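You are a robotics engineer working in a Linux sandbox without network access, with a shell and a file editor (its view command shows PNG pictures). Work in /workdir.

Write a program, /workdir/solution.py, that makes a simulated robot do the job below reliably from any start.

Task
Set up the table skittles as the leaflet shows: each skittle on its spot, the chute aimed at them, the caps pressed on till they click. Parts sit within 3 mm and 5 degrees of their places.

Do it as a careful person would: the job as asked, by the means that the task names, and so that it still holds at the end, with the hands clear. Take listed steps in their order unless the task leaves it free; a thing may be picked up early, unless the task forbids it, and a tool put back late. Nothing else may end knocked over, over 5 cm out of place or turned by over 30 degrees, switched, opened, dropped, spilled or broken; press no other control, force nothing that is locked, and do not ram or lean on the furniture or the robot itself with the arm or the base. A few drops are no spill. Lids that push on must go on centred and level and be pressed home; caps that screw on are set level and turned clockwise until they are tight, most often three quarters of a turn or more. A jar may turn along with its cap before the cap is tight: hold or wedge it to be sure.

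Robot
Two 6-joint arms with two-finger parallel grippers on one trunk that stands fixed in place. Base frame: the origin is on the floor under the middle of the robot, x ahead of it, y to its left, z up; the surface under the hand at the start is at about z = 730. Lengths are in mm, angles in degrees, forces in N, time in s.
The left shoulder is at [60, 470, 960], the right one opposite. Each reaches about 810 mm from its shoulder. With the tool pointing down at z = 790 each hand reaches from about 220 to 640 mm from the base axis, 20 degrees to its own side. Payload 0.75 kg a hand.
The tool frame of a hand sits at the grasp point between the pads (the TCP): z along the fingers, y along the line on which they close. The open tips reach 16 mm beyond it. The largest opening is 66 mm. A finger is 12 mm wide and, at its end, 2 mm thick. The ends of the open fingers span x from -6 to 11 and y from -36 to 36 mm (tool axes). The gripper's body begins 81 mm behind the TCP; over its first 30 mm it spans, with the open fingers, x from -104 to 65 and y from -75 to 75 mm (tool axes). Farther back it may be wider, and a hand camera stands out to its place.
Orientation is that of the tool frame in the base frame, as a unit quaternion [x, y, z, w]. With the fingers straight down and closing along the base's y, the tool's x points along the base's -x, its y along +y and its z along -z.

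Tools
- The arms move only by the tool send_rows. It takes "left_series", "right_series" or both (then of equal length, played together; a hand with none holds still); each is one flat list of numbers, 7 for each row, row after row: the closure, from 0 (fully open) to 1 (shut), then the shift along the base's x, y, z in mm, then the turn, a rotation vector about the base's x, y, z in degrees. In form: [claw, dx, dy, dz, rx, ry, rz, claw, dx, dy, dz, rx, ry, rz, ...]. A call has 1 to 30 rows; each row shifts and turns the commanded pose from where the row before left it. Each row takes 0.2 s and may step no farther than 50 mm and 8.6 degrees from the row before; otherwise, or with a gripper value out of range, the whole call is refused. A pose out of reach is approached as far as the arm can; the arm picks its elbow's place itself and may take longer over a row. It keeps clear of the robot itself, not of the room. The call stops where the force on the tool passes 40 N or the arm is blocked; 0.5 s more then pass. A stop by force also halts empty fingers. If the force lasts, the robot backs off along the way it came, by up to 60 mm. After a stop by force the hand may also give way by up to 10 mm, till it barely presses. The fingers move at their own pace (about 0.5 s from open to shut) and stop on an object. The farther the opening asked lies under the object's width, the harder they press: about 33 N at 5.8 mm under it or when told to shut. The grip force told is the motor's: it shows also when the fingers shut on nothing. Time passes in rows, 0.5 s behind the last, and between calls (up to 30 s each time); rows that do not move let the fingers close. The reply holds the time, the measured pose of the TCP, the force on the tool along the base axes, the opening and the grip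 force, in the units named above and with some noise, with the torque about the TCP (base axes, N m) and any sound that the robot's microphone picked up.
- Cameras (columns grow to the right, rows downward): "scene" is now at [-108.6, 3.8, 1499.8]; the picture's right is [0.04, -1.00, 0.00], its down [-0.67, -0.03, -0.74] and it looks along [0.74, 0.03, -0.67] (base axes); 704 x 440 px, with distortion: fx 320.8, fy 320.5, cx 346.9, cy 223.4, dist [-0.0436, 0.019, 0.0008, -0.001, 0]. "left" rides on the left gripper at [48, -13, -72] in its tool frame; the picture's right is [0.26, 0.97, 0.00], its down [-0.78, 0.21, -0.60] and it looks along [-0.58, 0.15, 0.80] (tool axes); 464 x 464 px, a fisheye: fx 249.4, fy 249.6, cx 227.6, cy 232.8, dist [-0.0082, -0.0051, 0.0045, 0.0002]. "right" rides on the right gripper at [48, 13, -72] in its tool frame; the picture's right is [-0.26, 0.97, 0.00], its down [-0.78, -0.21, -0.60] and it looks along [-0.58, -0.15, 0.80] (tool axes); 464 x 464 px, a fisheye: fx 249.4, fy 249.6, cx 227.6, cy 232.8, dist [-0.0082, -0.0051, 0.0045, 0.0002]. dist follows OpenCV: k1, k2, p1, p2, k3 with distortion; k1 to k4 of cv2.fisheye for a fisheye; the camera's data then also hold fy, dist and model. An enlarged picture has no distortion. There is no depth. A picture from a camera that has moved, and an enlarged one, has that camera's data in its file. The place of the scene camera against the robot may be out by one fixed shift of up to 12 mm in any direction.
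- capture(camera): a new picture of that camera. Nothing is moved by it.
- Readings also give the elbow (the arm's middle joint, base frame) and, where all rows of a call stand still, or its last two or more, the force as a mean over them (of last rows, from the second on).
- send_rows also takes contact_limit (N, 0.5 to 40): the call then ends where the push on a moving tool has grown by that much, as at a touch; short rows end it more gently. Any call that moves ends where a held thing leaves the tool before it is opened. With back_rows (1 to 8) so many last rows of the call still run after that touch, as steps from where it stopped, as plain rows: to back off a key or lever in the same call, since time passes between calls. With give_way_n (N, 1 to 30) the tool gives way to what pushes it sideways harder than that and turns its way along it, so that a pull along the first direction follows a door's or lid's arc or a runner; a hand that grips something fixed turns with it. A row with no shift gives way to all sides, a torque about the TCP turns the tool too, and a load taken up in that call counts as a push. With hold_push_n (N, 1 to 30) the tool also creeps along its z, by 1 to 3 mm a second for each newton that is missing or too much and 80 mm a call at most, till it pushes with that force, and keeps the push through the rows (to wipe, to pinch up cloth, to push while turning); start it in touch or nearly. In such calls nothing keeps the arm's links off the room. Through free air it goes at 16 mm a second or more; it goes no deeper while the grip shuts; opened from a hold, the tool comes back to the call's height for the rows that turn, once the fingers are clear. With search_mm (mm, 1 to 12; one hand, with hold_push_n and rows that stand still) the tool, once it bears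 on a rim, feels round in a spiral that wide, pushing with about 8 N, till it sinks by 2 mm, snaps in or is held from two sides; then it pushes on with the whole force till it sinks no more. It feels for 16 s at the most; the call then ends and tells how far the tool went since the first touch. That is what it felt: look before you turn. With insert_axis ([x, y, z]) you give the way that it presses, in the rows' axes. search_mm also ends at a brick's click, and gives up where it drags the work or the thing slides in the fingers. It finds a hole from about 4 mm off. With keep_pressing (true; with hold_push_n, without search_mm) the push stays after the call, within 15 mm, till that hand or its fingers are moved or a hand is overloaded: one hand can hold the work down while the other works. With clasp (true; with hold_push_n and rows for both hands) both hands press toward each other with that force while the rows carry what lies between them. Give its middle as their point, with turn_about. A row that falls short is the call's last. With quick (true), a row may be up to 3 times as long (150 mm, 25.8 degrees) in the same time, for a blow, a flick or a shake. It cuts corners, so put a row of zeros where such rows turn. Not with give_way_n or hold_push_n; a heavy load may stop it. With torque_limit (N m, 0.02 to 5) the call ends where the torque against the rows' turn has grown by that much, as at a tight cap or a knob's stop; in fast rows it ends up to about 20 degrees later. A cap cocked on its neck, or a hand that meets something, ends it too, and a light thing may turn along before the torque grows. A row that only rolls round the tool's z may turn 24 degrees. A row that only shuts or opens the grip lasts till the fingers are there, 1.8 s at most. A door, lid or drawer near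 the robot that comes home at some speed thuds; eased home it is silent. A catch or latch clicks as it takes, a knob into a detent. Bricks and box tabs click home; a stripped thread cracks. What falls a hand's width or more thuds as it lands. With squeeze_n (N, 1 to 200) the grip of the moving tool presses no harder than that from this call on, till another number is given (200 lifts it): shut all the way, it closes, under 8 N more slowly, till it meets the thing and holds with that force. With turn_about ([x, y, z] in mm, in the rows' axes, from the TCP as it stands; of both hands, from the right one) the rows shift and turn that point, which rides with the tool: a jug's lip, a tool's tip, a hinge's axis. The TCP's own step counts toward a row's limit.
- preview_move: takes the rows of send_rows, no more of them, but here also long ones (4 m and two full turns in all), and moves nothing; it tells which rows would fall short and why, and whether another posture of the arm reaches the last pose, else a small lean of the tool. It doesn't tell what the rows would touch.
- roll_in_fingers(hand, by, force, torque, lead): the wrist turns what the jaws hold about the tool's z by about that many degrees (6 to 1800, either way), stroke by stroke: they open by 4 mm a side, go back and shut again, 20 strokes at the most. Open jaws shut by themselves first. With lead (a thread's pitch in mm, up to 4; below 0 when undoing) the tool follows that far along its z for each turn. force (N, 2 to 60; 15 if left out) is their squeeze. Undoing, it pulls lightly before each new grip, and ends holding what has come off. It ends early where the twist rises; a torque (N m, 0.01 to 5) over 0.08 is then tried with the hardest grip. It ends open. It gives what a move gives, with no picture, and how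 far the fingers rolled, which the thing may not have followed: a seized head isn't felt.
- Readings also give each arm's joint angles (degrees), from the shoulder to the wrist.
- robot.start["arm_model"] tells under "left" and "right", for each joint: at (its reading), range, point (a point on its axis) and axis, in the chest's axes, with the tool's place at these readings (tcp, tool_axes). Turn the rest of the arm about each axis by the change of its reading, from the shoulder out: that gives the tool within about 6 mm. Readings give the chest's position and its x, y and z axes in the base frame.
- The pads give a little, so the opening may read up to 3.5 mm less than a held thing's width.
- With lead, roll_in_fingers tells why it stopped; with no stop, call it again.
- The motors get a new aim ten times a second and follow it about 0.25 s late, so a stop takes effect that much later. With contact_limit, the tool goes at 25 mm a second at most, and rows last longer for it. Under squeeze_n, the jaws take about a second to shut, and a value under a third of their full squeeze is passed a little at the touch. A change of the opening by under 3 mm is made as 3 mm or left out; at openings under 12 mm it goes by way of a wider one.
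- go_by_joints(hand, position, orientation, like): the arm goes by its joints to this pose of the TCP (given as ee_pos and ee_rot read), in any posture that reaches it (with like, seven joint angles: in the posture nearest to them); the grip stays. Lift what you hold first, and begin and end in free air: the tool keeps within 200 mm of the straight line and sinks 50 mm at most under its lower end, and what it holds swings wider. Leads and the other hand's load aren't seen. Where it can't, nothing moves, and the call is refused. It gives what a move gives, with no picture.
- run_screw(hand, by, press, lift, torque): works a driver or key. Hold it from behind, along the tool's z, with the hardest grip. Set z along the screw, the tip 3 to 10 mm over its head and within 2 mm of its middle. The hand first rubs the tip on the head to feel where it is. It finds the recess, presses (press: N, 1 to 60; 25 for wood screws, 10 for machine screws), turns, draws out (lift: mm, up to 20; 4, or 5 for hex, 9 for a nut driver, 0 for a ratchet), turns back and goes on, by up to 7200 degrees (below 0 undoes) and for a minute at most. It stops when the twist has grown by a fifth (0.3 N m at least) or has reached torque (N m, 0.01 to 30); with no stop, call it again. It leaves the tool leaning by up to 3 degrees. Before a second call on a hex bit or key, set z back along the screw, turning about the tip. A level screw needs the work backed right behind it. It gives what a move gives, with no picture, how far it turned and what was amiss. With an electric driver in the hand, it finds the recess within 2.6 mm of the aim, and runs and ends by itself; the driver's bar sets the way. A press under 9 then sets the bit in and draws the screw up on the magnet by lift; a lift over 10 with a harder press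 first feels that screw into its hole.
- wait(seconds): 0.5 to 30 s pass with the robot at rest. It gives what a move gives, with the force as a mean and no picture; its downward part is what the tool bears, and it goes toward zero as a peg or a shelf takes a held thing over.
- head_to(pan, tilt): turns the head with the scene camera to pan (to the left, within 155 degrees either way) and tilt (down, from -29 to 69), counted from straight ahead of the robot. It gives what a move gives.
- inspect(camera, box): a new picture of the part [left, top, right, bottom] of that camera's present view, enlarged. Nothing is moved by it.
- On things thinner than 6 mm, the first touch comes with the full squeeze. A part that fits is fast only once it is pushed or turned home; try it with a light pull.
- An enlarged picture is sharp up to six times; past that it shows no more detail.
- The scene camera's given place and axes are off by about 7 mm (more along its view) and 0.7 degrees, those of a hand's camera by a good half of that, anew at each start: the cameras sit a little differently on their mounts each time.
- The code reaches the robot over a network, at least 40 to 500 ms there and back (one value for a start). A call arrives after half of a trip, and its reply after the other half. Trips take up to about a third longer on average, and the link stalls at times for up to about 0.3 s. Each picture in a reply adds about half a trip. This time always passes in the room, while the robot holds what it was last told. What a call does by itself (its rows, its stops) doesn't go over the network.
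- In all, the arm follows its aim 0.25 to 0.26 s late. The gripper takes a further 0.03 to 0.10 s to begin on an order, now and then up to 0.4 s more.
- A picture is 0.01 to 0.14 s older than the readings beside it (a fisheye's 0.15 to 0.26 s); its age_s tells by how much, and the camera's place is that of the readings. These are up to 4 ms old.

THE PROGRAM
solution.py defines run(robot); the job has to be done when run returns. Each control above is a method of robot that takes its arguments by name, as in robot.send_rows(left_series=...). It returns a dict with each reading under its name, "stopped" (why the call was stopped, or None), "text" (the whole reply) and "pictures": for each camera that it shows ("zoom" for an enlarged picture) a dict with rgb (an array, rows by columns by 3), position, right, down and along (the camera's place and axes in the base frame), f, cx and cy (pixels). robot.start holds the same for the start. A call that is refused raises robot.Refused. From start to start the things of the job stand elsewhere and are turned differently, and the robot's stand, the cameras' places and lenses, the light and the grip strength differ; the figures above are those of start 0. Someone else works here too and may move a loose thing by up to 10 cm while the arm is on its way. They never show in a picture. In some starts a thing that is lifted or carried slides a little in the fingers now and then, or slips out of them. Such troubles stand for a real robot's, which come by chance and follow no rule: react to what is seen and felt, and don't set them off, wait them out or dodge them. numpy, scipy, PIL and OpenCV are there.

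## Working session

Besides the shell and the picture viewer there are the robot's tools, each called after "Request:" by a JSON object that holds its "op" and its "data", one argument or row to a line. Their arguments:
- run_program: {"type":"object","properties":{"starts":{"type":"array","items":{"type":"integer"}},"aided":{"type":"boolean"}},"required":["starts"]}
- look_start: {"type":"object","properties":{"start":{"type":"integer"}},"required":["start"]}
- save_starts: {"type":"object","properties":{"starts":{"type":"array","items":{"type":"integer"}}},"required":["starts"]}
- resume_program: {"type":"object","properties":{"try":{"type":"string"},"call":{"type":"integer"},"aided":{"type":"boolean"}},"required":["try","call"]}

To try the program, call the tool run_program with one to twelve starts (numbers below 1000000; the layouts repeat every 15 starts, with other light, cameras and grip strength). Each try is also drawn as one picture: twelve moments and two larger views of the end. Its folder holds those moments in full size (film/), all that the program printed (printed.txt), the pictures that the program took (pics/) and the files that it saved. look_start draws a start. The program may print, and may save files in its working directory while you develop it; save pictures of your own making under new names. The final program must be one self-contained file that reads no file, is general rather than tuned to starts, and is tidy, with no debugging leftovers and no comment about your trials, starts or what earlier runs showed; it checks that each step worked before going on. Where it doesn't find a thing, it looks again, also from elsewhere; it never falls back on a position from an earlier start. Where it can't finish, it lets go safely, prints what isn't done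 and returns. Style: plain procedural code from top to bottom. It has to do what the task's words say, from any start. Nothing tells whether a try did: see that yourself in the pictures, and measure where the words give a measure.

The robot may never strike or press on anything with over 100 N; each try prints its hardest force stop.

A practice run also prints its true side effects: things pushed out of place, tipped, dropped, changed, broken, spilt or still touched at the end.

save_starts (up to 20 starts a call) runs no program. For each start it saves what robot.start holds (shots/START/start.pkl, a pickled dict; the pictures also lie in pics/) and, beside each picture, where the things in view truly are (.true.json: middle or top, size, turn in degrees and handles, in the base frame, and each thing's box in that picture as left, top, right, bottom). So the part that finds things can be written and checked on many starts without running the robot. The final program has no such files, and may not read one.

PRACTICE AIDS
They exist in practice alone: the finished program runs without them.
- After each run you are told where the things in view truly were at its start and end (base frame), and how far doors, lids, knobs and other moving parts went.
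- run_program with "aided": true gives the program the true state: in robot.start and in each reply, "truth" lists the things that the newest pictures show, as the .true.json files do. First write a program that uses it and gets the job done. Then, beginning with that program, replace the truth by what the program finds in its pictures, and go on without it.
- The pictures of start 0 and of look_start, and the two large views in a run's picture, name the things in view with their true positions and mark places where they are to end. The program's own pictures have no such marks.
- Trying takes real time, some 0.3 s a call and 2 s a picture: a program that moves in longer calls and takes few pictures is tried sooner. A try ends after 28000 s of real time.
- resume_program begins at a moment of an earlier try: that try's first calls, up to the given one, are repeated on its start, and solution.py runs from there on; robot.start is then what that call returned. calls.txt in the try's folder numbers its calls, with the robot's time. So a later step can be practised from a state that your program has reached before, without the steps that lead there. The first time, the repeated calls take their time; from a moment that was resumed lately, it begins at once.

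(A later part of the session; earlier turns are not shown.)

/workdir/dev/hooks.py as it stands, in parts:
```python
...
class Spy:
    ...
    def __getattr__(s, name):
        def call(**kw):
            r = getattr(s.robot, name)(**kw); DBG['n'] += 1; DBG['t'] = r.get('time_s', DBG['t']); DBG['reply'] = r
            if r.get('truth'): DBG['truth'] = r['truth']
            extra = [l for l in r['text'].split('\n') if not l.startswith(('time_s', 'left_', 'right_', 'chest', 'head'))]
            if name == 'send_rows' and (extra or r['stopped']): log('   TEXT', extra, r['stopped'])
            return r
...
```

```bash
cd /workdir && cat runs/012_start0/log.txt | cut -c1-220; ls runs/012_start0 runs/012_start0/pics | head -40
```

```text
   8     5 SURVEY [531.2 -53.8] -90.0 missing [] fallen [] filled 0
   9    32    TEXT ["left joints allow a turn about the tool's z of: [210.0, -140.0]"] None
  10    36    TEXT ["left joints allow a turn about the tool's z of: [210.0, -130.0]"] None
  10    36    lower 15 miss [-0.3  0.8 -4.6] rot 0.5 F [ 0.4 -0.6  1.3]
  11    36    fit other share 0.62 sight 1.00 n 104 [ 1.6 -1.1 -2.7] [2.1 2.4 0.1]
  11    36    fit board share 0.64 sight 0.95 n 336 [-0.4  0.2 -0.3] [-0.2 -0.   0.1]
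  11    36    fit board share 0.82 sight 0.70 n 315 [0.  0.1 0.4] [ 0.1  0.1 -0.1]
  12    43    TEXT ["left joints allow a turn about the tool's z of: [80.0, -260.0]"] None
  13    45    TEXT ["left joints allow a turn about the tool's z of: [70.0, -270.0]"] None
  13    45    lower 15 miss [-0.  -0.1 -1.2] rot 0.6 F [ 1.6 -1.9  2. ]
  14    45    fit other share 0.61 sight 1.00 n 103 [-0.7  0.7  0.3] [-0.1  0.  -0.3]
  14    45    fit board share 0.81 sight 0.92 n 403 [ 0.2 -0.2 -0.5] [-0.1 -0.  -0. ]
  14    45    fit board share 0.85 sight 0.85 n 395 [-0.  0.  0.] [ 0. -0.  0.]
  15    53    TEXT ["left joints allow a turn about the tool's z of: [130.0, -220.0]"] None
  16    54    TEXT ["left joints allow a turn about the tool's z of: [130.0, -220.0]"] None
  16    54    lower 15 miss [-0.3  0.9  1.7] rot 0.5 F [ 0.4 -0.2  1.3]
  17    54    fit other share 0.51 sight 1.00 n 86 [-1.1 -1.3  0.4] [-0.2  0.2  0.1]
  17    54    fit board share 0.66 sight 1.00 n 361 [-0.8  0.8  0. ] [-0.1 -0.2  0.2]
  17    54    fit board share 0.72 sight 0.87 n 346 [-0. -0.  0.] [ 0. -0. -0.]
  18    61    TEXT ["left joints allow a turn about the tool's z of: [180.0, -160.0]"] None
  19    62    TEXT ["left joints allow a turn about the tool's z of: [180.0, -160.0]"] None
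  19    62    lower 15 miss [ 0.3 -1.1  2.3] rot 0.5 F [ 0.4 -0.6  2.1]
  20    62    fit board share 0.67 sight 0.99 n 366 [ 1.7 -1.4  0.1] [-0.  -0.4  0.1]
  21    69    TEXT ["left joints allow a turn about the tool's z of: [280.0, -60.0]"] None
  22    73    TEXT ["left joints allow a turn about the tool's z of: [330.0, -20.0]"] None
  22    73    lower 15 miss [-0.6  0.8 -6.1] rot 0.8 F [ 1.7 -1.2  0.3]
  23    73    fit board share 0.79 sight 0.92 n 401 [-0.9 -0.4  0.7] [-0.1  0.2 -0.1]
  24    80    TEXT ["left joints allow a turn about the tool's z of: [300.0, -50.0]"] None
  25    82    TEXT ["left joints allow a turn about the tool's z of: [300.0, -40.0]"] None
  25    82    lower 15 miss [ 1.7 -0.8  3.5] rot 0.6 F [ 1.3 -1.2  0.8]
  26    82    fit board share 0.81 sight 0.98 n 434 [ 0.9 -0.5 -0.1] [-0.1 -0.5  0.2]
  26    82 CAL left [-1.4  0.2  0.   7.  -0.1  1.3] base [-1.2  7.4 -0.1] [ 0.3  0.1 -0.7] tool [-1.4 -0.   0.6] res [0.9 0.4 0.6 1.8 0.1 1.6] 0.31
  27    88    TEXT ["left joints allow a turn about the tool's z of: [190.0, -150.0]"] None
  28    90    TEXT ["left joints allow a turn about the tool's z of: [190.0, -150.0]"] None
  28    90    lower 15 miss [ 0.8 -1.   0.1] rot 1.2 F [ 0.8 -2.3  1.6]
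  29    90    fit board share 0.81 sight 0.99 n 440 [ 0.3 -0.2 -0.4] [ 0.  -0.1 -0. ]
  30    97    TEXT ["left joints allow a turn about the tool's z of: [80.0, -260.0]"] None
  31   101    TEXT ["left joints allow a turn about the tool's z of: [30.0, -310.0]"] None
  31   101    lower 15 miss [-0.1  2.  -6.1] rot 1.0 F [ 4.  -0.6  1.8]
  32   101    fit board share 0.64 sight 0.74 n 260 [-1.1 -0.6  0.3] [-0.1  0.3  0. ]
  33   108    TEXT ["left joints allow a turn about the tool's z of: [120.0, -220.0]"] None
  34   110    TEXT ["left joints allow a turn about the tool's z of: [130.0, -210.0]"] None
  34   110    lower 15 miss [ 0.9 -1.4  5.5] rot 0.6 F [ 0.7 -1.7  2. ]
  35   110    fit board share 0.80 sight 0.99 n 435 [ 0.5 -1.8 -1.1] [ 0.  -0.1 -0. ]
  36   117    TEXT ["left joints allow a turn about the tool's z of: [190.0, -150.0]"] None
  37   120    TEXT ["left joints allow a turn about the tool's z of: [200.0, -140.0]"] None
  37   120    lower 15 miss [-0.3  1.9 -6.9] rot 1.3 F [ 2.7 -1.9  1.8]
  38   120    fit board share 0.85 sight 0.53 n 249 [-1.3  1.1  0.3] [ 0. -0. -0.]
  38   120 CAL left [-1.5  0.1  0.1  7.  -0.1  1.2] base [-1.1  8.  -0.9] [ 0.4  0.2 -0.7] tool [-1.3 -0.4  1. ] res [1.  0.5 0.8 1.8 0.7 1.4 1.  0.7 2.  1.1] 0.29
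  39   127    TEXT ["left joints allow a turn about the tool's z of: [170.0, -170.0]"] None
  40   128    TEXT ["left joints allow a turn about the tool's z of: [170.0, -170.0]"] None
  41   134    TEXT ["right joints allow a turn about the tool's z of: [90.0, -250.0]"] None
  42   138    TEXT ["right joints allow a turn about the tool's z of: [70.0, -280.0]"] None
  42   138    lower 15 miss [-1.3 -0.4 -3.9] rot 0.7 F [0.6 0.3 1.4]
  43   138    fit other share 0.75 sight 1.00 n 126 [-2.  -0.3 -4.3] [ 3.3 -1.   0.1]
  43   138    fit board share 0.85 sight 0.95 n 440 [ 0.  -0.1 -0.3] [-0.  -0.3  0. ]
  43   138    fit board share 0.87 sight 0.91 n 434 [-0.  0.  0.] [-0.  0.  0.]
  44   146    TEXT ["right joints allow a turn about the tool's z of: [70.0, -270.0]"] None
  45   149    TEXT ["right joints allow a turn about the tool's z of: [70.0, -280.0]"] None
  45   149    lower 15 miss [0.4 1.4 3.9] rot 0.8 F [-0.7  0.2  1.9]
  46   149    fit other share 0.57 sight 1.00 n 95 [ 0.8 -1.3 -1. ] [ 0.4  0.4 -0.1]
  46   149    fit board share 0.71 sight 1.00 n 388 [-0.3  0.1 -0.3] [-0.2 -0.1 -0.1]
  46   149    fit board share 0.75 sight 0.93 n 380 [-0.1 -0.   0. ] [ 0. -0.  0.]
  47   156    TEXT ["right joints allow a turn about the tool's z of: [210.0, -130.0]"] None
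  48   161    TEXT ["right joints allow a turn about the tool's z of: [300.0, -40.0]"] None
  48   161    lower 15 miss [ 0.1 -1.1 -4.5] rot 0.3 F [1.4 0.1 2.3]
  49   161    fit other share 0.74 sight 1.00 n 124 [-0.7  1.9  0.4] [0.4 0.4 0.3]
  49   161    fit board share 0.76 sight 0.89 n 371 [ 0.2 -0.1 -0.1] [ 0.1  0.1 -0. ]
  49   161    fit board share 0.85 sight 0.74 n 346 [ 0.   0.  -0.3] [-0.1 -0.1 -0. ]
  50   169    TEXT ["right joints allow a turn about the tool's z of: [280.0, -60.0]"] None
  51   169    TEXT ["right joints allow a turn about the tool's z of: [280.0, -60.0]"] None
  51   169    lower 15 miss [ 0.2 -1.5 -1.4] rot 0.4 F [ 0.8 -0.4  1.6]
  52   169    fit board share 0.74 sight 0.97 n 396 [ 0.8 -1.3  1. ] [ 0.2 -0.5 -0.1]
  53   176    TEXT ["right joints allow a turn about the tool's z of: [160.0, -180.0]"] None
  54   182    TEXT ["right joints allow a turn about the tool's z of: [70.0, -270.0]"] None
  54   182    lower 15 miss [-0.2  0.8  0.5] rot 0.3 F [0.1 0.  1. ]
  55   182    fit board share 0.80 sight 0.36 n 158 [ 1.7 -0.4 -2. ] [ 0.2 -0.2 -0.2]
  56   189    TEXT ["right joints allow a turn about the tool's z of: [170.0, -170.0]"] None
  57   192    TEXT ["right joints allow a turn about the tool's z of: [200.0, -140.0]"] None
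  57   192    lower 15 miss [-0.2  1.3  2.8] rot 0.4 F [ 0.1 -0.3  1.9]
  58   192    fit board share 0.80 sight 0.78 n 345 [-0.3 -0.2 -0.8] [-0.1 -0.1 -0. ]
  58   192 CAL right [ 0.5  0.1  0.   0.3 -2.   3. ] base [ 3.3 10.5  1.3] [ 0.2 -0.  -0.5] tool [-0.5  1.1 -1. ] res [0.4 1.2 0.6 0.7 2.5 0.7] 0.34
  59   199    TEXT ["right joints allow a turn about the tool's z of: [20.0, -320.0]"] None
  60   201    TEXT ["right joints allow a turn about the tool's z of: [10.0, -330.0]"] None
  60   201    lower 15 miss [-0.6 -0.9 -1.4] rot 0.2 F [ 0.9 -0.1  1.9]
  61   201    fit board share 0.76 sight 0.81 n 337 [-0.2  0.9 -0. ] [-0.  0. -0.]
  62   208    TEXT ["right joints allow a turn about the tool's z of: [170.0, -170.0]"] None
  63   213    TEXT ["right joints allow a turn about the tool's z of: [260.0, -90.0]"] None
  63   213    lower 15 miss [ 1.3 -0.9  1.4] rot 0.4 F [0.5 0.1 2.3]
  64   213    fit board share 0.71 sight 0.87 n 334 [-0.6 -0.1 -0.6] [0.2 0.1 0. ]
  65   220    TEXT ["right joints allow a turn about the tool's z of: [200.0, -140.0]"] None
  66   224    TEXT ["right joints allow a turn about the tool's z of: [180.0, -160.0]"] None
  66   224    lower 15 miss [-3.2  0.1 -2.4] rot 0.9 F [ 0.5 -0.4  0.9]
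  67   224    fit board share 0.75 sight 1.00 n 418 [-0.4 -0.2  0.6] [-0.1 -0.1  0. ]
  68   230    TEXT ["right joints allow a turn about the tool's z of: [140.0, -200.0]"] None
  68   230    lower 15 miss [ 0.5 -0.5 -3.2] rot 0.3 F [0.8 1.3 1. ]
  69   230    fit board share 0.83 sight 0.72 n 331 [-0.1  0.2 -0.3] [-0.1  0.1  0. ]
  69   230 CAL right [ 0.4  0.1 -0.1  0.3 -2.   3. ] base [ 3.  10.1  1. ] [ 0.1 -0.  -0.5] tool [-0.7  1.2 -1. ] res [0.1 1.5 0.4 1.  2.6 0.6 0.8 1.1 0.6 0.2] 0.31
  70   237    TEXT ["right joints allow a turn about the tool's z of: [170.0, -170.0]"] None
  71   239    TEXT ["right joints allow a turn about the tool's z of: [170.0, -170.0]"] None
  73   239 SURVEY [531.2 -53.8] -90.0 missing [] fallen [] filled 0
  73   239 PICK rail right [ 669.9 -164.8  745. ] hold [39.7  0.  32. ] tilt 22 tip 22 q [ 26.  67.  38. -12.  58. 120.] -> [ 447.2 -164.2  748. ] True
  74   246    TEXT ["right joints allow a turn about the tool's z of: [90.0, -250.0]"] None
  75   251    TEXT ["right joints allow a turn about the tool's z of: [50.0, -290.0]"] None
  75   251    lower 65 miss [-2.  -0.2 -3.3] rot 0.4 F [2.4 1.2 2. ]
  76   251    fit rail share 1.00 sight 0.68 n 79 [ 0.1 -0.7 -0.3] [ 0.1 -0.   0.4]
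  77   253    TEXT ["right joints allow a turn about the tool's z of: [50.0, -290.0]"] None
  77   253    lower 22 miss [-0.2  0.3  1.1] rot 0.5 F [-0.8 -0.5  1.6]
  78   253    fit rail share 0.90 sight 0.68 n 104 [ 0.  -0.7 -0.1] [ 0.1 -0.1  0. ]
  79   255    TEXT ["right joints allow a turn about the tool's z of: [50.0, -290.0]"] None
  79   255    lower 24 miss [-0.7 -0.8 -2.5] rot 0.7 F [-6.9 -3.   1.2]
  80   257    TEXT ["right joints allow a turn about the tool's z of: [50.0, -290.0]"] None
  80   257    lower 8 miss [-1.6 -0.3 -6.4] rot 0.5 F [-2.3  0.2  0.3]
  81   258    TEXT ["right joints allow a turn about the tool's z of: [50.0, -290.0]"] None
  81   258    lower 8 miss [-1.6 -1.3 -0.2] rot 0.4 F [-4.2 -1.8  1.1]
  82   260    TEXT ["right joints allow a turn about the tool's z of: [50.0, -290.0]"] None
  82   260    lower 8 miss [3.5 0.8 5.1] rot 0.3 F [-6.9 -2.9  0.8]
  83   261    TEXT ["right joints allow a turn about the tool's z of: [50.0, -290.0]"] None
  83   261    fingers 0 17.1 F [-6.6 -3.3  2.6]
  84   263    TEXT ["right joints allow a turn about the tool's z of: [50.0, -290.0]"] None
  85   263    fit rail share 0.87 sight 0.56 n 57 [ 2.1  1.4 -2.1] [ 1.1  0.4 -0.4]
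  85   263    in hand [1.4 0.7 3.3] [0.5 0.8 0.8] open 17.1
  85   263 PUT q [ 34.  36.  92.  -1.  54. 120.]
  86   269    TEXT ["right joints allow a turn about the tool's z of: [50.0, -290.0]"] None
  87   271    TEXT ["right joints allow a turn about the tool's z of: [50.0, -290.0]"] None
  87   271    lower 34 miss [4.3 3.2 5.2] rot 0.9 F [0.3 1.3 1.1]
  88   271    fit rail share 0.80 sight 0.62 n 64 [-0.9 -2.1 -3.3] [-1.2  0.4  0.3]
  88   271    fit rail share 0.86 sight 0.59 n 59 [-0.8  2.6 -3.7] [-3.8 -0.2  0.2]
  88   271    in hand [-0.5  0.   5.8] [ 0.9 -0.4  0.4] open 17.1
  88   271    fit board share 0.89 sight 0.40 n 194 [-0.1 -0.5  0.8] [0.1 0.1 0.1]
  89   273    TEXT ["right joints allow a turn about the tool's z of: [50.0, -290.0]"] None
  89   273    lower 22 miss [ 0.3 -0.8 -0.1] rot 0.2 F [0.6 0.9 1.4]
  90   273    fit rail share 0.87 sight 0.59 n 60 [-0.2 -0.3 -1.1] [-0.6 -0.3  0.2]
  90   273    in hand [-0.7 -0.2  6.5] [ 0.6 -1.   0.2] open 17.1
  90   273    fit board share 0.91 sight 0.35 n 172 [-0.2 -0.7  1.2] [0.2 0.1 0.1]
  91   275    TEXT ["right joints allow a turn about the tool's z of: [50.0, -290.0]"] None
  91   275    lower 8 miss [-0.7  0.3 -0.6] rot 0.4 F [0.7 0.  1. ]
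  92   276    TEXT ["right joints allow a turn about the tool's z of: [50.0, -290.0]"] None
  92   276    lower 8 miss [-0.4  0.7 -0.7] rot 0.1 F [0.4 0.3 0.7]
  93   278    TEXT ["right joints allow a turn about the tool's z of: [50.0, -290.0]"] None
  93   278    lower 11 miss [ 0.  -0.4  0.5] rot 0.2 F [0.8 0.1 1. ]
  94   278    fit rail share 0.85 sight 0.59 n 59 [ 0.  -0.1 -0. ] [-0.1 -0.1 -0. ]
  94   278    in hand [-0.8 -0.1  6.5] [ 0.5 -1.1  0.2] open 17.1
  94   278    fit board share 0.92 sight 0.31 n 155 [-0.3 -0.6  1.4] [0.3 0.1 0.1]
  95   280    TEXT ["right joints allow a turn about the tool's z of: [50.0, -290.0]"] None
  95   280    lower 21 miss [ 0.2 -0.7  0.9] rot 0.1 F [1.4 0.6 0.3]
  96   282    TEXT ["right joints allow a turn about the tool's z of: [50.0, -290.0]"] None
  96   282    lower 10 miss [-0.  -1.1  0.5] rot 0.2 F [0.5 0.5 0.4]
  96   282    release [1.2 0.5] F [0.5 0.5 0.4]
  97   283    TEXT ["right joints allow a turn about the tool's z of: [50.0, -290.0]"] None
  97   283    fingers 38 38.1 F [1.4 0.3 1.2]
  98   284    TEXT ["right joints allow a turn about the tool's z of: [50.0, -290.0]"] None
  99   284    fit board share 0.93 sight 0.25 n 126 [-0.1  0.1  0.8] [0.3 0.1 0. ]
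  99   284    fit rail share 0.88 sight 0.60 n 61 [0.3 1.2 0.1] [-0.1  0.   0. ]
  99   284 PLACED rail [-1.1  0.3  0.1] yaw 0.0
 100   291    TEXT ["right joints allow a turn about the tool's z of: [140.0, -200.0]"] None
 101   294    TEXT ["right joints allow a turn about the tool's z of: [170.0, -170.0]"] None
 103   294 SURVEY [531.3 -53.8] -90.1 missing [] fallen [] filled 1
 103   294 PICK rail left [662.8  71.1 745. ] hold [41.9  0.  30.6] tilt 34 tip -30 q [ -29.   69.   38.   -9.   39. -115.] -> [340.   0. 730.] False
 104   303    TEXT ["left joints allow a turn about the tool's z of: [250.0, -100.0]"] None
 105   309    TEXT ["left joints allow a turn about the tool's z of: [290.0, -60.0]"] None
 105   309    lower 65 miss [-0.3 -1.3  2.9] rot 0.6 F [ 2.1 -1.   1. ]
 106   309    fit rail share 0.93 sight 0.73 n 115 [-0.9  0.7 -0.5] [-0.1 -0.1 -0.2]
 107   311    TEXT ["left joints allow a turn about the tool's z of: [290.0, -60.0]"] None
 107   311    lower 22 miss [-1.2  0.7 -5.1] rot 0.7 F [-7.4  4.7  1.6]
 108   311    fit rail share 0.96 sight 0.68 n 110 [-0.2  0.3  0.2] [0.  0.1 0. ]
 109   313    TEXT ["left joints allow a turn about the tool's z of: [290.0, -60.0]"] None
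 109   313    lower 27 miss [0.3 0.9 1.3] rot 0.3 F [-6.4  3.8  2.2]
 110   314    TEXT ["left joints allow a turn about the tool's z of: [290.0, -60.0]"] None
 110   314    fingers 0 17.1 F [-0.5  0.3  4.3]
 111   316    TEXT ["left joints allow a turn about the tool's z of: [290.0, -60.0]"] None
 112   316    fit rail share 0.87 sight 0.61 n 61 [ 2.2  1.1 -3.7] [-0.9 -0.6 -0.5]
 112   316    in hand [-2.7  0.   4.3] [0.6 1.  0.2] open 17.1
 112   316 SET
 113   323    TEXT ["left joints allow a turn about the tool's z of: [310.0, -30.0]"] None
 114   325    TEXT ["left joints allow a turn about the tool's z of: [310.0, -40.0]"] None
 114   325    lower 100 miss [ 0.9 -4.4  2.1] rot 0.5 F [ 1.1 -1.1  0.7]
 115   325    fit rail share 0.93 sight 0.60 n 65 [ 0.1 -0.6  0.2] [ 0.4  0.1 -0.1]
< truncated lines 179-240 >
...2 1.1 0.5] open 17.1
 146   388    fit board share 0.63 sight 0.34 n 115 [0.9 0.1 0.9] [ 0.1 -0.  -0.1]
 147   390    TEXT ["right joints allow a turn about the tool's z of: [70.0, -270.0]"] None
 147   390    lower 8 miss [-0.2  2.2 -1.3] rot 0.3 F [3.  0.3 1.3]
 148   391    TEXT ["right joints allow a turn about the tool's z of: [70.0, -270.0]"] None
 148   391    lower 8 miss [0.1 2.4 4.8] rot 0.5 F [3.7 1.9 0.3]
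 149   393    TEXT ["right joints allow a turn about the tool's z of: [70.0, -270.0]"] None
 149   393    lower 8 miss [0.2 0.6 3.7] rot 0.3 F [2.4 0.8 0.7]
 150   394    TEXT ["right joints allow a turn about the tool's z of: [70.0, -270.0]"] None
 150   394    lower 8 miss [-0.2  0.3  2.2] rot 0.1 F [-5.3 -1.5 -0.8]
 151   396    TEXT ["right joints allow a turn about the tool's z of: [70.0, -270.0]"] None
 151   396    lower 8 miss [1.4 0.3 2.7] rot 0.6 F [1.3 1.1 1.5]
 152   397    TEXT ["right joints allow a turn about the tool's z of: [70.0, -270.0]"] None
 152   397    lower 8 miss [ 1.  -0.  -0.6] rot 0.3 F [-3.4 -1.5 -0.1]
 153   399    TEXT ["right joints allow a turn about the tool's z of: [70.0, -270.0]"] None
 153   399    lower 8 miss [-1.2 -0.9 -3.9] rot 0.4 F [3.8 0.4 8.9]
 154   400    TEXT ["right joints allow a turn about the tool's z of: [70.0, -270.0]"] None
 154   400    lower 11 miss [ 0.5 -1.4  1.7] rot 0.2 F [-3.3 -3.1  1.2]
 155   400    fit rail share 0.88 sight 0.74 n 76 [-0.2  0.2 -0.8] [ 0.1 -0.3  0.2]
 155   400    in hand [-1.8 -0.2 -0.8] [0.  1.2 0.1] open 17.1
 155   400    fit board share 0.58 sight 0.33 n 104 [ 1.  -0.3  1.3] [ 0.1  0.  -0.1]
 156   403    TEXT ["right joints allow a turn about the tool's z of: [70.0, -270.0]"] None
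 156   403    lower 21 miss [-0.3 -1.5  0.1] rot 0.4 F [-4.1 -1.7  1.1]
 157   404    TEXT ["right joints allow a turn about the tool's z of: [70.0, -270.0]"] None
 157   404    lower 10 miss [ 0.2 -0.8  1.5] rot 0.3 F [-2.3 -2.  -0.3]
 157   404    release [1.2 1.8] F [-2.3 -2.  -0.3]
 158   406    TEXT ["right joints allow a turn about the tool's z of: [70.0, -270.0]"] None
 158   406    fingers 38 38.1 F [-5.  -1.   1.1]
 159   407    TEXT ["right joints allow a turn about the tool's z of: [70.0, -270.0]"] None
 160   407    fit board share 0.66 sight 0.39 n 135 [ 0.4 -0.3  0.5] [-0.1 -0.1  0.2]
 160   407    fit rail share 0.81 sight 0.86 n 112 [-1.1  0.8 -0.5] [-0.2  1.   0.4]
 160   407 PRINT the rail does not sit in its place
 161   408    TEXT ["left joints allow a turn about the tool's z of: [170.0, -170.0]"] None
 161   408    fingers 54.1 54.0 F [1.6 0.6 0.6]
 162   410    TEXT ["right joints allow a turn about the tool's z of: [70.0, -270.0]"] None
 162   410    fingers 54.1 54.0 F [ 2.9  1.5 -2.4]
 163   416    TEXT ["right joints allow a turn about the tool's z of: [130.0, -210.0]"] None
 164   421    TEXT ["right joints allow a turn about the tool's z of: [170.0, -170.0]"] None
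 166   421 SURVEY [531.3 -53.7] -90.1 missing [] fallen [] filled 1
 166   421 PICK rail right [ 615.4 -163.8  763. ] hold [24.7  0.  29.7] tilt 25 tip 0 q [18. 64. 42. 25. 70. 97.] -> [ 615.2 -164.4  748. ] True
 167   428    TEXT ["right joints allow a turn about the tool's z of: [100.0, -250.0]"] None
 168   432    TEXT ["right joints allow a turn about the tool's z of: [70.0, -270.0]"] None
 168   432    lower 47 miss [ 2.1 -1.1  5.3] rot 0.7 F [0.8 1.  0.8]
 169   432    fit rail share 0.86 sight 0.91 n 91 [-0.5 -0.  -0.3] [-0.   0.   0.5]
 170   434    TEXT ["right joints allow a turn about the tool's z of: [70.0, -270.0]"] None
 170   434    lower 22 miss [-1.2 -0.  -0.1] rot 0.2 F [1.9 0.3 1.2]
 171   434    fit rail share 0.85 sight 0.75 n 74 [-0.   0.1  0.5] [0.1 0.  0. ]
 172   436    TEXT ["right joints allow a turn about the tool's z of: [70.0, -270.0]"] None
 172   436    lower 18 miss [-2.4 -0.3 -5. ] rot 0.6 F [-6.3 -1.5  1.8]
 173   438    TEXT ["right joints allow a turn about the tool's z of: [70.0, -270.0]"] None
 173   438    lower 8 miss [-0.1  1.4 -1.1] rot 0.3 F [-3.  -1.2  0.6]
 174   439    TEXT ["right joints allow a turn about the tool's z of: [70.0, -270.0]"] None
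 174   439    fingers 0 17.1 F [-1.5 -1.4  1.4]
 175   440    TEXT ["right joints allow a turn about the tool's z of: [70.0, -270.0]"] None
 176   440    fit rail share 0.86 sight 0.72 n 105 [-0.  -3.5  0.5] [-0.1 -0.2 -0.5]
 176   440    in hand [-2.9 -0.2 -1.9] [-0.4 -0.1  0.3] open 17.1
 176   440 PUT q [19. 65. 40. 25. 71. 97.]
 177   445    TEXT ["right joints allow a turn about the tool's z of: [70.0, -270.0]"] None
 177   445    lower 34 miss [ 0.7 -1.3  2.6] rot 0.4 F [1.7 0.  1.3]
 178   445    fit rail share 0.90 sight 0.70 n 78 [0.4 0.6 2.4] [ 1.3  1.4 -0.4]
 178   445    in hand [-1.7  0.3 -3.6] [0.7 1.2 1.2] open 17.1
 178   445    fit board share 0.64 sight 0.36 n 115 [-1.4 -0.  -0.2] [-0.2 -0.1 -0.1]
 179   447    TEXT ["right joints allow a turn about the tool's z of: [70.0, -270.0]"] None
 179   447    lower 22 miss [ 0.8 -0.4  0.8] rot 0.3 F [1.3 0.4 1.2]
 180   447    fit rail share 0.83 sight 0.75 n 93 [-0.4 -0.7 -2. ] [-1.  -0.7  0.3]
 180   447    fit rail share 0.83 sight 0.75 n 93 [-0.4 -0.7 -2. ] [-1.  -0.7  0.3]
 180   447    in hand [-2.9 -0.1 -2.2] [0.2 0.2 0.6] open 17.1
 180   447    fit board share 0.65 sight 0.33 n 117 [-0.6 -0.6  0.8] [-0.  -0.1 -0.3]
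 181   449    TEXT ["right joints allow a turn about the tool's z of: [70.0, -270.0]"] None
 181   449    lower 8 miss [-0.8 -0.5 -3.3] rot 0.4 F [-7.1 -2.7  1. ]
 182   450    TEXT ["right joints allow a turn about the tool's z of: [70.0, -270.0]"] None
 182   450    lower 8 miss [-0.1 -1.  -2.3] rot 0.1 F [ 2.   0.3 -0.3]
 183   452    TEXT ["right joints allow a turn about the tool's z of: [70.0, -270.0]"] None
 183   452    lower 8 miss [ 1.1 -0.7  1.2] rot 0.1 F [-1.5 -0.4  0.1]
 184   454    TEXT ["right joints allow a turn about the tool's z of: [70.0, -270.0]"] None
 184   454    lower 8 miss [-0.4  0.8 -1.4] rot 0.3 F [1.9 0.2 0.8]
 185   455    TEXT ["right joints allow a turn about the tool's z of: [70.0, -270.0]"] None
 185   455    lower 11 miss [1.1 1.6 7.9] rot 0.3 F [-3.2 -2.7  5. ]
 186   455    fit rail share 0.87 sight 0.74 n 89 [-0.6 -0.3 -1. ] [-0.1  1.6  0.3]
 186   455    in hand [-3.6 -0.4 -1.5] [1.8 0.2 1. ] open 17.1
 186   455    fit board share 0.66 sight 0.34 n 120 [-0.3 -0.4  1. ] [-0.1  0.  -0.4]
 187   457    TEXT ["right joints allow a turn about the tool's z of: [70.0, -270.0]"] None
 187   457    lower 8 miss [-1.9  1.  -5.9] rot 0.6 F [ 2.5  0.2 -0.2]
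 188   457    fit rail share 0.88 sight 0.74 n 75 [ 0.1  0.3 -0. ] [-0.4 -0.5  0.1]
 188   457    in hand [-3.2 -0.3 -1.5] [ 1.4 -0.2  0.8] open 17.1
 188   457    fit board share 0.67 sight 0.33 n 121 [-0.6 -0.4  0.8] [-0.1 -0.1 -0.4]
 189   458    TEXT ["right joints allow a turn about the tool's z of: [70.0, -270.0]"] None
 189   458    lower 8 miss [-1.5  2.2 -3.9] rot 0.4 F [ 2.4  1.  -0.2]
 190   460    TEXT ["right joints allow a turn about the tool's z of: [70.0, -270.0]"] None
 190   460    lower 8 miss [-0.8  0.5 -2.2] rot 0.2 F [3.3 1.1 0.9]
 191   462    TEXT ["right joints allow a turn about the tool's z of: [70.0, -270.0]"] None
 191   462    lower 8 miss [-0.  -0.5  3.3] rot 0.3 F [-7.4 -2.5  0.1]
 192   463    TEXT ["right joints allow a turn about the tool's z of: [70.0, -270.0]"] None
 192   463    lower 8 miss [1.8 0.  2.4] rot 0.6 F [2.1 1.1 0.5]
 193   465    TEXT ["right joints allow a turn about the tool's z of: [70.0, -270.0]"] None
 193   465    lower 8 miss [ 0.4 -1.  -1.5] rot 0.6 F [-0.4  0.  -0.1]
 194   466    TEXT ["right joints allow a turn about the tool's z of: [70.0, -270.0]"] None
 194   466    lower 8 miss [-0.7  0.4  0.6] rot 0.3 F [-2.  -1.5 -0.4]
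 195   468    TEXT ["right joints allow a turn about the tool's z of: [70.0, -270.0]"] None
 195   468    lower 11 miss [1.3 0.9 7.2] rot 0.4 F [0.4 0.7 3.8]
 196   468    fit rail share 0.86 sight 0.72 n 73 [0.8 0.3 2.8] [ 1.6 -0.4 -0.5]
 196   468    in hand [-2.2  0.3 -3.5] [0.9 1.3 1.1] open 17.1
 196   468    fit board share 0.52 sight 0.29 n 81 [-1.5 -0.5  0.2] [-0.1 -0.1 -0.2]
 197   470    TEXT ["right joints allow a turn about the tool's z of: [70.0, -270.0]"] None
 197   470    lower 8 miss [-0.7 -0.8 -0.7] rot 0.3 F [2.8 0.5 0.3]
 198   470    fit rail share 0.85 sight 0.73 n 87 [-0.7 -0.7 -2. ] [-0.7  0.6  0.3]
 198   470    in hand [-3.4 -0.3 -2.1] [1.5 0.7 1.2] open 17.1
 198   470    fit board share 0.58 sight 0.33 n 105 [-0.6 -0.5  1.3] [ 0.2 -0.  -0.4]
 199   471    TEXT ["right joints allow a turn about the tool's z of: [70.0, -270.0]"] None
 199   471    lower 8 miss [-2.8  0.6 -4.1] rot 0.5 F [-0.6  0.1  1.5]
 200   473    TEXT ["right joints allow a turn about the tool's z of: [70.0, -270.0]"] None
 200   473    lower 8 miss [1.  1.3 3.9] rot 0.5 F [-4.6 -0.7 -0.6]
 201   474    TEXT ["right joints allow a turn about the tool's z of: [70.0, -270.0]"] None
 201   474    lower 8 miss [ 0.1 -0.9  0.4] rot 0.2 F [-5.5 -1.8  0.1]
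 202   476    TEXT ["right joints allow a turn about the tool's z of: [70.0, -270.0]"] None
 202   476    lower 11 miss [ 1.  -1.2  6.8] rot 0.2 F [-5.6 -3.5  7.8]
 203   476    fit rail share 0.88 sight 0.74 n 76 [-0.1  0.4 -0.6] [-0.3 -0.2  0.3]
 203   476    in hand [-3.3 -0.3 -1.5] [1.5 0.4 0.8] open 17.1
 203   476    fit board share 0.64 sight 0.33 n 115 [-0.2 -0.5  0.9] [ 0.   0.  -0.4]
 204   478    TEXT ["right joints allow a turn about the tool's z of: [70.0, -270.0]"] None
 204   478    lower 8 miss [ 0.5 -1.5 -2. ] rot 0.3 F [2.3 1.  0.7]
 205   478    fit rail share 0.85 sight 0.72 n 72 [0.6 0.  2. ] [ 1.2 -0.2 -0.4]
 205   478    in hand [-2.7  0.2 -3. ] [1.1 1.6 1.1] open 17.1
 205   478    fit board share 0.55 sight 0.31 n 92 [-1.7 -0.5  0.3] [-0.2 -0.1 -0. ]
 206   479    TEXT ["right joints allow a turn about the tool's z of: [70.0, -270.0]"] None
 206   479    lower 8 miss [-0.4  0.7  0.5] rot 0.2 F [-4.2 -1.1  0.7]
 207   481    TEXT ["right joints allow a turn about the tool's z of: [70.0, -270.0]"] None
 207   481    lower 11 miss [1.9 2.2 9.1] rot 0.9 F [-1.9 -1.   7.7]
 208   481    fit rail share 0.86 sight 0.74 n 74 [-0.5 -0.  -1.6] [-0.4 -0.2  0.6]
 208   481    in hand [-3.3 -0.2 -1.6] [1.2 1.2 0.5] open 17.1
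 208   481    fit board share 0.63 sight 0.31 n 105 [-0.2 -0.9  0.9] [ 0.2 -0.1 -0.6]
 209   483    TEXT ["right joints allow a turn about the tool's z of: [70.0, -270.0]"] None
 209   483    lower 8 miss [-0.7 -1.3 -8. ] rot 0.4 F [-3.9 -1.2  0.2]
 210   483    fit rail share 0.89 sight 0.74 n 76 [-0.2 -0.1 -0.3] [-0.3  0.6  0.1]
 210   483    in hand [-3.4 -0.3 -1.5] [1.8 0.9 0.6] open 17.1
 210   483    fit board share 0.60 sight 0.33 n 108 [-0.4 -0.6  1.2] [ 0.1 -0.  -0.4]
 211   484    TEXT ["right joints allow a turn about the tool's z of: [70.0, -270.0]"] None
 211   484    lower 8 miss [ 0.7 -1.6 -4.8] rot 0.4 F [0.8 0.2 0.1]
 212   486    TEXT ["right joints allow a turn about the tool's z of: [70.0, -270.0]"] None
 212   486    lower 8 miss [ 1.5 -1.4 -0.3] rot 0.2 F [ 2.3  0.1 -0.3]
 213   488    TEXT ["right joints allow a turn about the tool's z of: [70.0, -270.0]"] None
 213   488    lower 8 miss [-1.5  0.2 -1.1] rot 0.2 F [3.  2.1 0.1]
 214   489    TEXT ["right joints allow a turn about the tool's z of: [70.0, -270.0]"] None
 214   489    lower 8 miss [-0.5  0.4  2. ] rot 0.2 F [-0.3 -0.2  0.9]
 215   491    TEXT ["right joints allow a turn about the tool's z of: [70.0, -270.0]"] None
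 215   491    lower 8 miss [1.7 0.7 5.4] rot 0.5 F [-1.  -0.6 -0.4]
 216   492    TEXT ["right joints allow a turn about the tool's z of: [70.0, -270.0]"] None
 216   492    lower 8 miss [1.5 0.8 2.7] rot 0.6 F [1.4 0.4 0.3]
 217   494    TEXT ["right joints allow a turn about the tool's z of: [70.0, -270.0]"] None
 217   494    lower 8 miss [-1.1  0.5 -1.6] rot 0.2 F [-2.7 -1.3  0.8]
 218   495    TEXT ["right joints allow a turn about the tool's z of: [70.0, -270.0]"] None
 218   495    lower 11 miss [0.8 1.4 6.9] rot 0.4 F [-7.1 -3.4  7.2]
 219   495    fit rail share 0.86 sight 0.72 n 72 [0.6 0.1 1.8] [ 0.7 -0.4 -0.6]
 219   495    in hand [-2.7  0.1 -2.9] [1.2 1.6 1. ] open 17.1
 219   495    fit board share 0.63 sight 0.30 n 103 [-1.3 -0.3  0.1] [-0.2 -0.1  0. ]
 220   497    TEXT ["right joints allow a turn about the tool's z of: [70.0, -270.0]"] None
 220   497    lower 8 miss [-0.7  0.7 -1.2] rot 0.3 F [-5.1 -1.6  0.4]
 221   497    fit rail share 0.88 sight 0.74 n 75 [-0.1  0.1 -1.1] [-0.8 -0.8  0.3]
 221   497    in hand [-2.8 -0.1 -2. ] [0.6 0.8 0.4] open 17.1
 221   497    fit board share 0.67 sight 0.34 n 123 [-0.6 -0.6  0.9] [-0.  -0.1 -0.4]
 221   497 PRINT the rail does not go on
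 222   498    TEXT ["left joints allow a turn about the tool's z of: [170.0, -170.0]"] None
 222   498    fingers 66 66.0 F [-0.7  0.  -0.3]
 223   500    TEXT ["right joints allow a turn about the tool's z of: [70.0, -270.0]"] None
 223   500    fingers 33.1 33.0 F [-3.6 -1.8  0.3]
 224   506    TEXT ["right joints allow a turn about the tool's z of: [130.0, -210.0]"] None
 225   510    TEXT ["right joints allow a turn about the tool's z of: [170.0, -170.0]"] None
 227   510 SURVEY [530.1 -54.3] -90.5 missing [] fallen [] filled 1
 227   510 PICK rail right [ 671.6 -168.   746. ] hold [ 6.7  0.  29.7] tilt 32 tip 21 q [20. 66. 44. 23. 47. 89.] -> [ 613.2 -165.4  748. ] True
 228   521    TEXT ["right joints allow a turn about the tool's z of: [100.0, -240.0]"] None
 229   526    TEXT ["right joints allow a turn about the tool's z of: [80.0, -260.0]"] None
 229   526    lower 63 miss [0.8 1.2 3.6] rot 0.4 F [ 2.8 -0.5  4.5]
 230   526    fit rail share 0.00 sight 0.99 n 0 [0. 0. 0.] [0. 0. 0.]
 230   526 PRINT the rail is not where it was seen
 231   530    TEXT ["left joints allow a turn about the tool's z of: [170.0, -170.0]"] None
 231   530    fingers 66 66.0 F [ 0.2  0.3 -0.2]
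 232   532    TEXT ["right joints allow a turn about the tool's z of: [80.0, -260.0]"] None
 232   532    fingers 53.8 53.1 F [ 3.5 -1.1  7.6]
 233   538    TEXT ["right joints allow a turn about the tool's z of: [130.0, -220.0]"] None
 234   543    TEXT ["right joints allow a turn about the tool's z of: [170.0, -170.0]"] None
 234   543 PRINT not done: ['rail', 'cap', 'cap', 'cap', 'cap', 'chute', 'back board', 'pale skittle', 'pale skittle', 'pale skittle', 'pale skittle', 'red skittle', 'pale skittle', 'pale skittle', 'pale skittle', 'pale 
runs/012_start0:
calls.txt
film
film.png
log.txt
pics
printed.txt
solution.py
state.pkl

runs/012_start0/pics:
000_left.json
000_left.png
000_right.json
000_right.png
000_scene.json
000_scene.png
004_scene.json
004_scene.png
005_zoom.json
005_zoom.png
006_zoom.json
006_zoom.png
007_zoom.json
007_zoom.png
008_zoom.json
008_zoom.png
012_left.json
012_left.png
016_left.json
016_left.png
020_left.json
020_left.png
024_left.json
024_left.png
028_left.json
028_left.png
032_left.json
032_left.png
036_left.json
```

View /workdir/runs/012_start0/film.png

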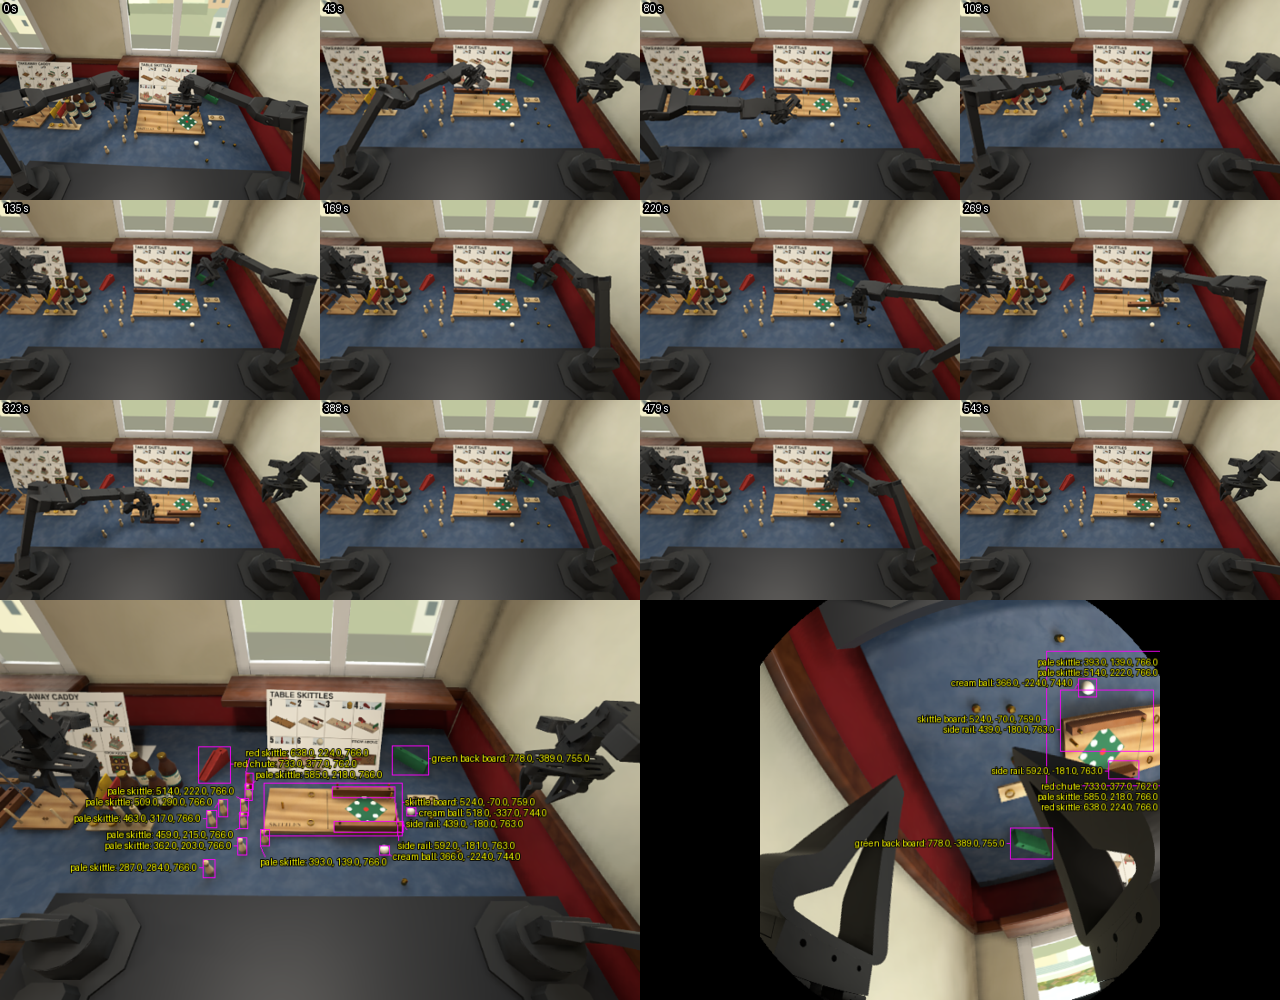

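```bash
cd /workdir && sed -i "s/'chest', 'head'))\]/'chest', 'head', 'left joints', 'right joints'))]/" dev/hooks.py && grep -v TEXT runs/012_start0/log.txt | awk '$1>=113 && $1<=147' | cut -c1-170; head -20 runs/012_start0/calls.txt; sed -n '155,162p' runs/012_start0/calls.txt | cut -c1-200; ls runs/012_start0/pics | grep png | tr '\n' ' '
```

```text
 114   325    lower 100 miss [ 0.9 -4.4  2.1] rot 0.5 F [ 1.1 -1.1  0.7]
 115   325    fit rail share 0.93 sight 0.60 n 65 [ 0.1 -0.6  0.2] [ 0.4  0.1 -0.1]
 115   325    in hand [-1.9 -0.1  4. ] [0.4 0.6 0.3] open 17.1
 116   327    lower 20 miss [0.1 0.1 1.3] rot 0.4 F [0.4 1.1 2.2]
 117   328    lower 8 miss [1.2 0.6 0.6] rot 0.4 F [-2.5  2.6  3. ]
 117   328    release [1.9 0.7] F [-2.5  2.6  3. ]
 118   330    fingers 38 38.1 F [ 0.8 -0.3  1.1]
 121   343 PICK rail right [340.  -0. 745.] hold [24.7  0.  29.7] tilt 25 tip 0 q [ 51.  39.  96.  33.  31. 110.] -> [ 615.2 -164.4  748. ] True
 123   354    lower 65 miss [0.1 0.  0.4] rot 0.3 F [1.4 0.  2.4]
 124   354    fit rail share 0.90 sight 0.97 n 101 [ 2.3 -3.   0.5] [0.  0.  0.3]
 125   356    lower 22 miss [-0.3  0.9  0.9] rot 0.2 F [0.5 1.4 1.4]
 126   356    fit rail share 0.87 sight 0.83 n 83 [ 0.1 -0.2  0.3] [0.  0.1 0. ]
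 127   358    lower 18 miss [-0.4 -0.1 -1. ] rot 0.1 F [-1.1 -1.2  1.4]
 128   359    fingers 0 17.1 F [-1.3 -2.1  1.9]
 130   361    fit rail share 0.85 sight 0.71 n 70 [ 0.8 -1.1  3.1] [ 1.7  0.1 -0.7]
 130   361    fit rail share 0.86 sight 0.72 n 71 [0.7 0.  3.6] [ 1.7  0.1 -0.7]
 130   361    in hand [-0.1  0.6 -2.9] [-0.2  1.7  0.6] open 17.1
 130   361 PUT q [19. 65. 40. 23. 71. 98.]
 132   371    lower 34 miss [-0.2 -2.4 -3.8] rot 0.3 F [2.  0.4 0.3]
 133   371    fit rail share 0.89 sight 0.71 n 73 [0.1 0.7 0.7] [0.1 0.1 0. ]
 133   371    in hand [ 0.7  0.7 -3.3] [-0.1  1.7  0.6] open 17.1
 133   371    fit board share 0.57 sight 0.35 n 107 [0.9 0.2 1.3] [ 0.2 -0.1 -0.1]
 134   373    lower 22 miss [-0.2 -0.8  1.2] rot 0.4 F [1.3 0.  0.3]
 135   373    fit rail share 0.88 sight 0.73 n 75 [-0.5 -1.2 -2.8] [-1.2 -1.4  0.4]
 135   373    in hand [-1.1  0.1 -1.4] [-1.2  0.5 -0.3] open 17.1
 135   373    fit board share 0.60 sight 0.34 n 109 [ 0.9 -0.1  1. ] [ 0.1  0.  -0.2]
 136   375    lower 8 miss [-1.   0.8 -1.7] rot 0.1 F [-3.7 -1.2  0.6]
 137   377    lower 8 miss [-1.2 -0.9 -1.6] rot 0.6 F [-8.5 -2.2  0.4]
 138   378    lower 8 miss [ 1.2 -0.5 -0.7] rot 0.1 F [ 1.2 -0.2  0.7]
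 139   380    lower 8 miss [-0.5 -0.1 -3.1] rot 0.6 F [-1.9 -1.   4.7]
 140   381    lower 8 miss [-0.6 -1.3 -1.5] rot 0.5 F [2.9 1.2 0.6]
 141   383    lower 8 miss [-1.2 -0.1 -2.7] rot 0.5 F [ 3.5  1.  -0.2]
 142   385    lower 8 miss [-0.7 -0.5 -2.4] rot 0.1 F [ 4.3  1.6 -0.4]
 143   386    lower 11 miss [1.1 0.  7.5] rot 0.7 F [-5.4 -3.8  2.3]
 144   386    fit rail share 0.87 sight 0.72 n 107 [-0.5 -0.6 -0.8] [-0.   1.2  0. ]
 144   386    in hand [-2.  -0.2 -0.9] [-0.1  0.5  0.1] open 17.1
 144   386    fit board share 0.57 sight 0.32 n 91 [0.3 0.3 0.5] [-0.1 -0.1  0.1]
 145   388    lower 8 miss [ 0.3  2.2 -0.9] rot 0.2 F [ 2.5  0.5 -1.2]
 146   388    fit rail share 0.90 sight 0.71 n 82 [0.2 0.1 1. ] [ 0.6  0.5 -0.2]
 146   388    in hand [-1.7  0.  -1.6] [0.2 1.1 0.5] open 17.1
 146   388    fit board share 0.63 sight 0.34 n 115 [0.9 0.1 0.9] [ 0.1 -0.  -0.1]
 147   390    lower 8 miss [-0.2  2.2 -1.3] rot 0.3 F [3.  0.3 1.3]
1 1.8 s go_by_joints
2 3.5 s go_by_joints
3 4.7 s head_to
4 4.7 s capture
5 4.8 s inspect
6 4.9 s inspect
7 5.2 s inspect
8 5.3 s inspect
9 32.5 s send_rows
10 35.6 s send_rows
11 35.7 s capture
12 43.1 s send_rows
13 45.3 s send_rows
14 45.3 s capture
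15 52.7 s send_rows
16 53.9 s send_rows
17 53.9 s capture
18 61.3 s send_rows
19 62.0 s send_rows
20 62.1 s capture
155 400.6 s capture
156 402.6 s send_rows
157 404.1 s send_rows
158 405.5 s send_rows
159 407.2 s send_rows
160 407.3 s capture
161 408.5 s send_rows
162 409.9 s send_rows
000_left.png 000_right.png 000_scene.png 004_scene.png 005_zoom.png 006_zoom.png 007_zoom.png 008_zoom.png 012_left.png 016_left.png 020_left.png 024_left.png 028_left.png 032_left.png 036_left.png 040_left.png 044_left.png 048_left.png 055_right.png 059_right.png 063_right.png 067_right.png 071_right.png 075_right.png 078_right.png 082_right.png 086_right.png 088_right.png 092_zoom.png 093_zoom.png 097_right.png 099_right.png 106_right.png 110_right.png 112_right.png 116_right.png 122_right.png 125_zoom.png 126_zoom.png 130_left.png 132_left.png 136_left.png 140_left.png 150_right.png 152_right.png 156_right.png 160_right.png 162_right.png 171_right.png 174_right.png 183_right.png 188_right.png 194_zoom.png 195_zoom.png 199_right.png 201_right.png 206_right.png 208_right.png 210_right.png 217_right.png 219_right.png 227_right.png 229_right.png 234_right.png 236_right.png 240_right.png 242_right.png 251_right.png 253_right.png 259_zoom.png 260_zoom.png 263_right.png 
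```

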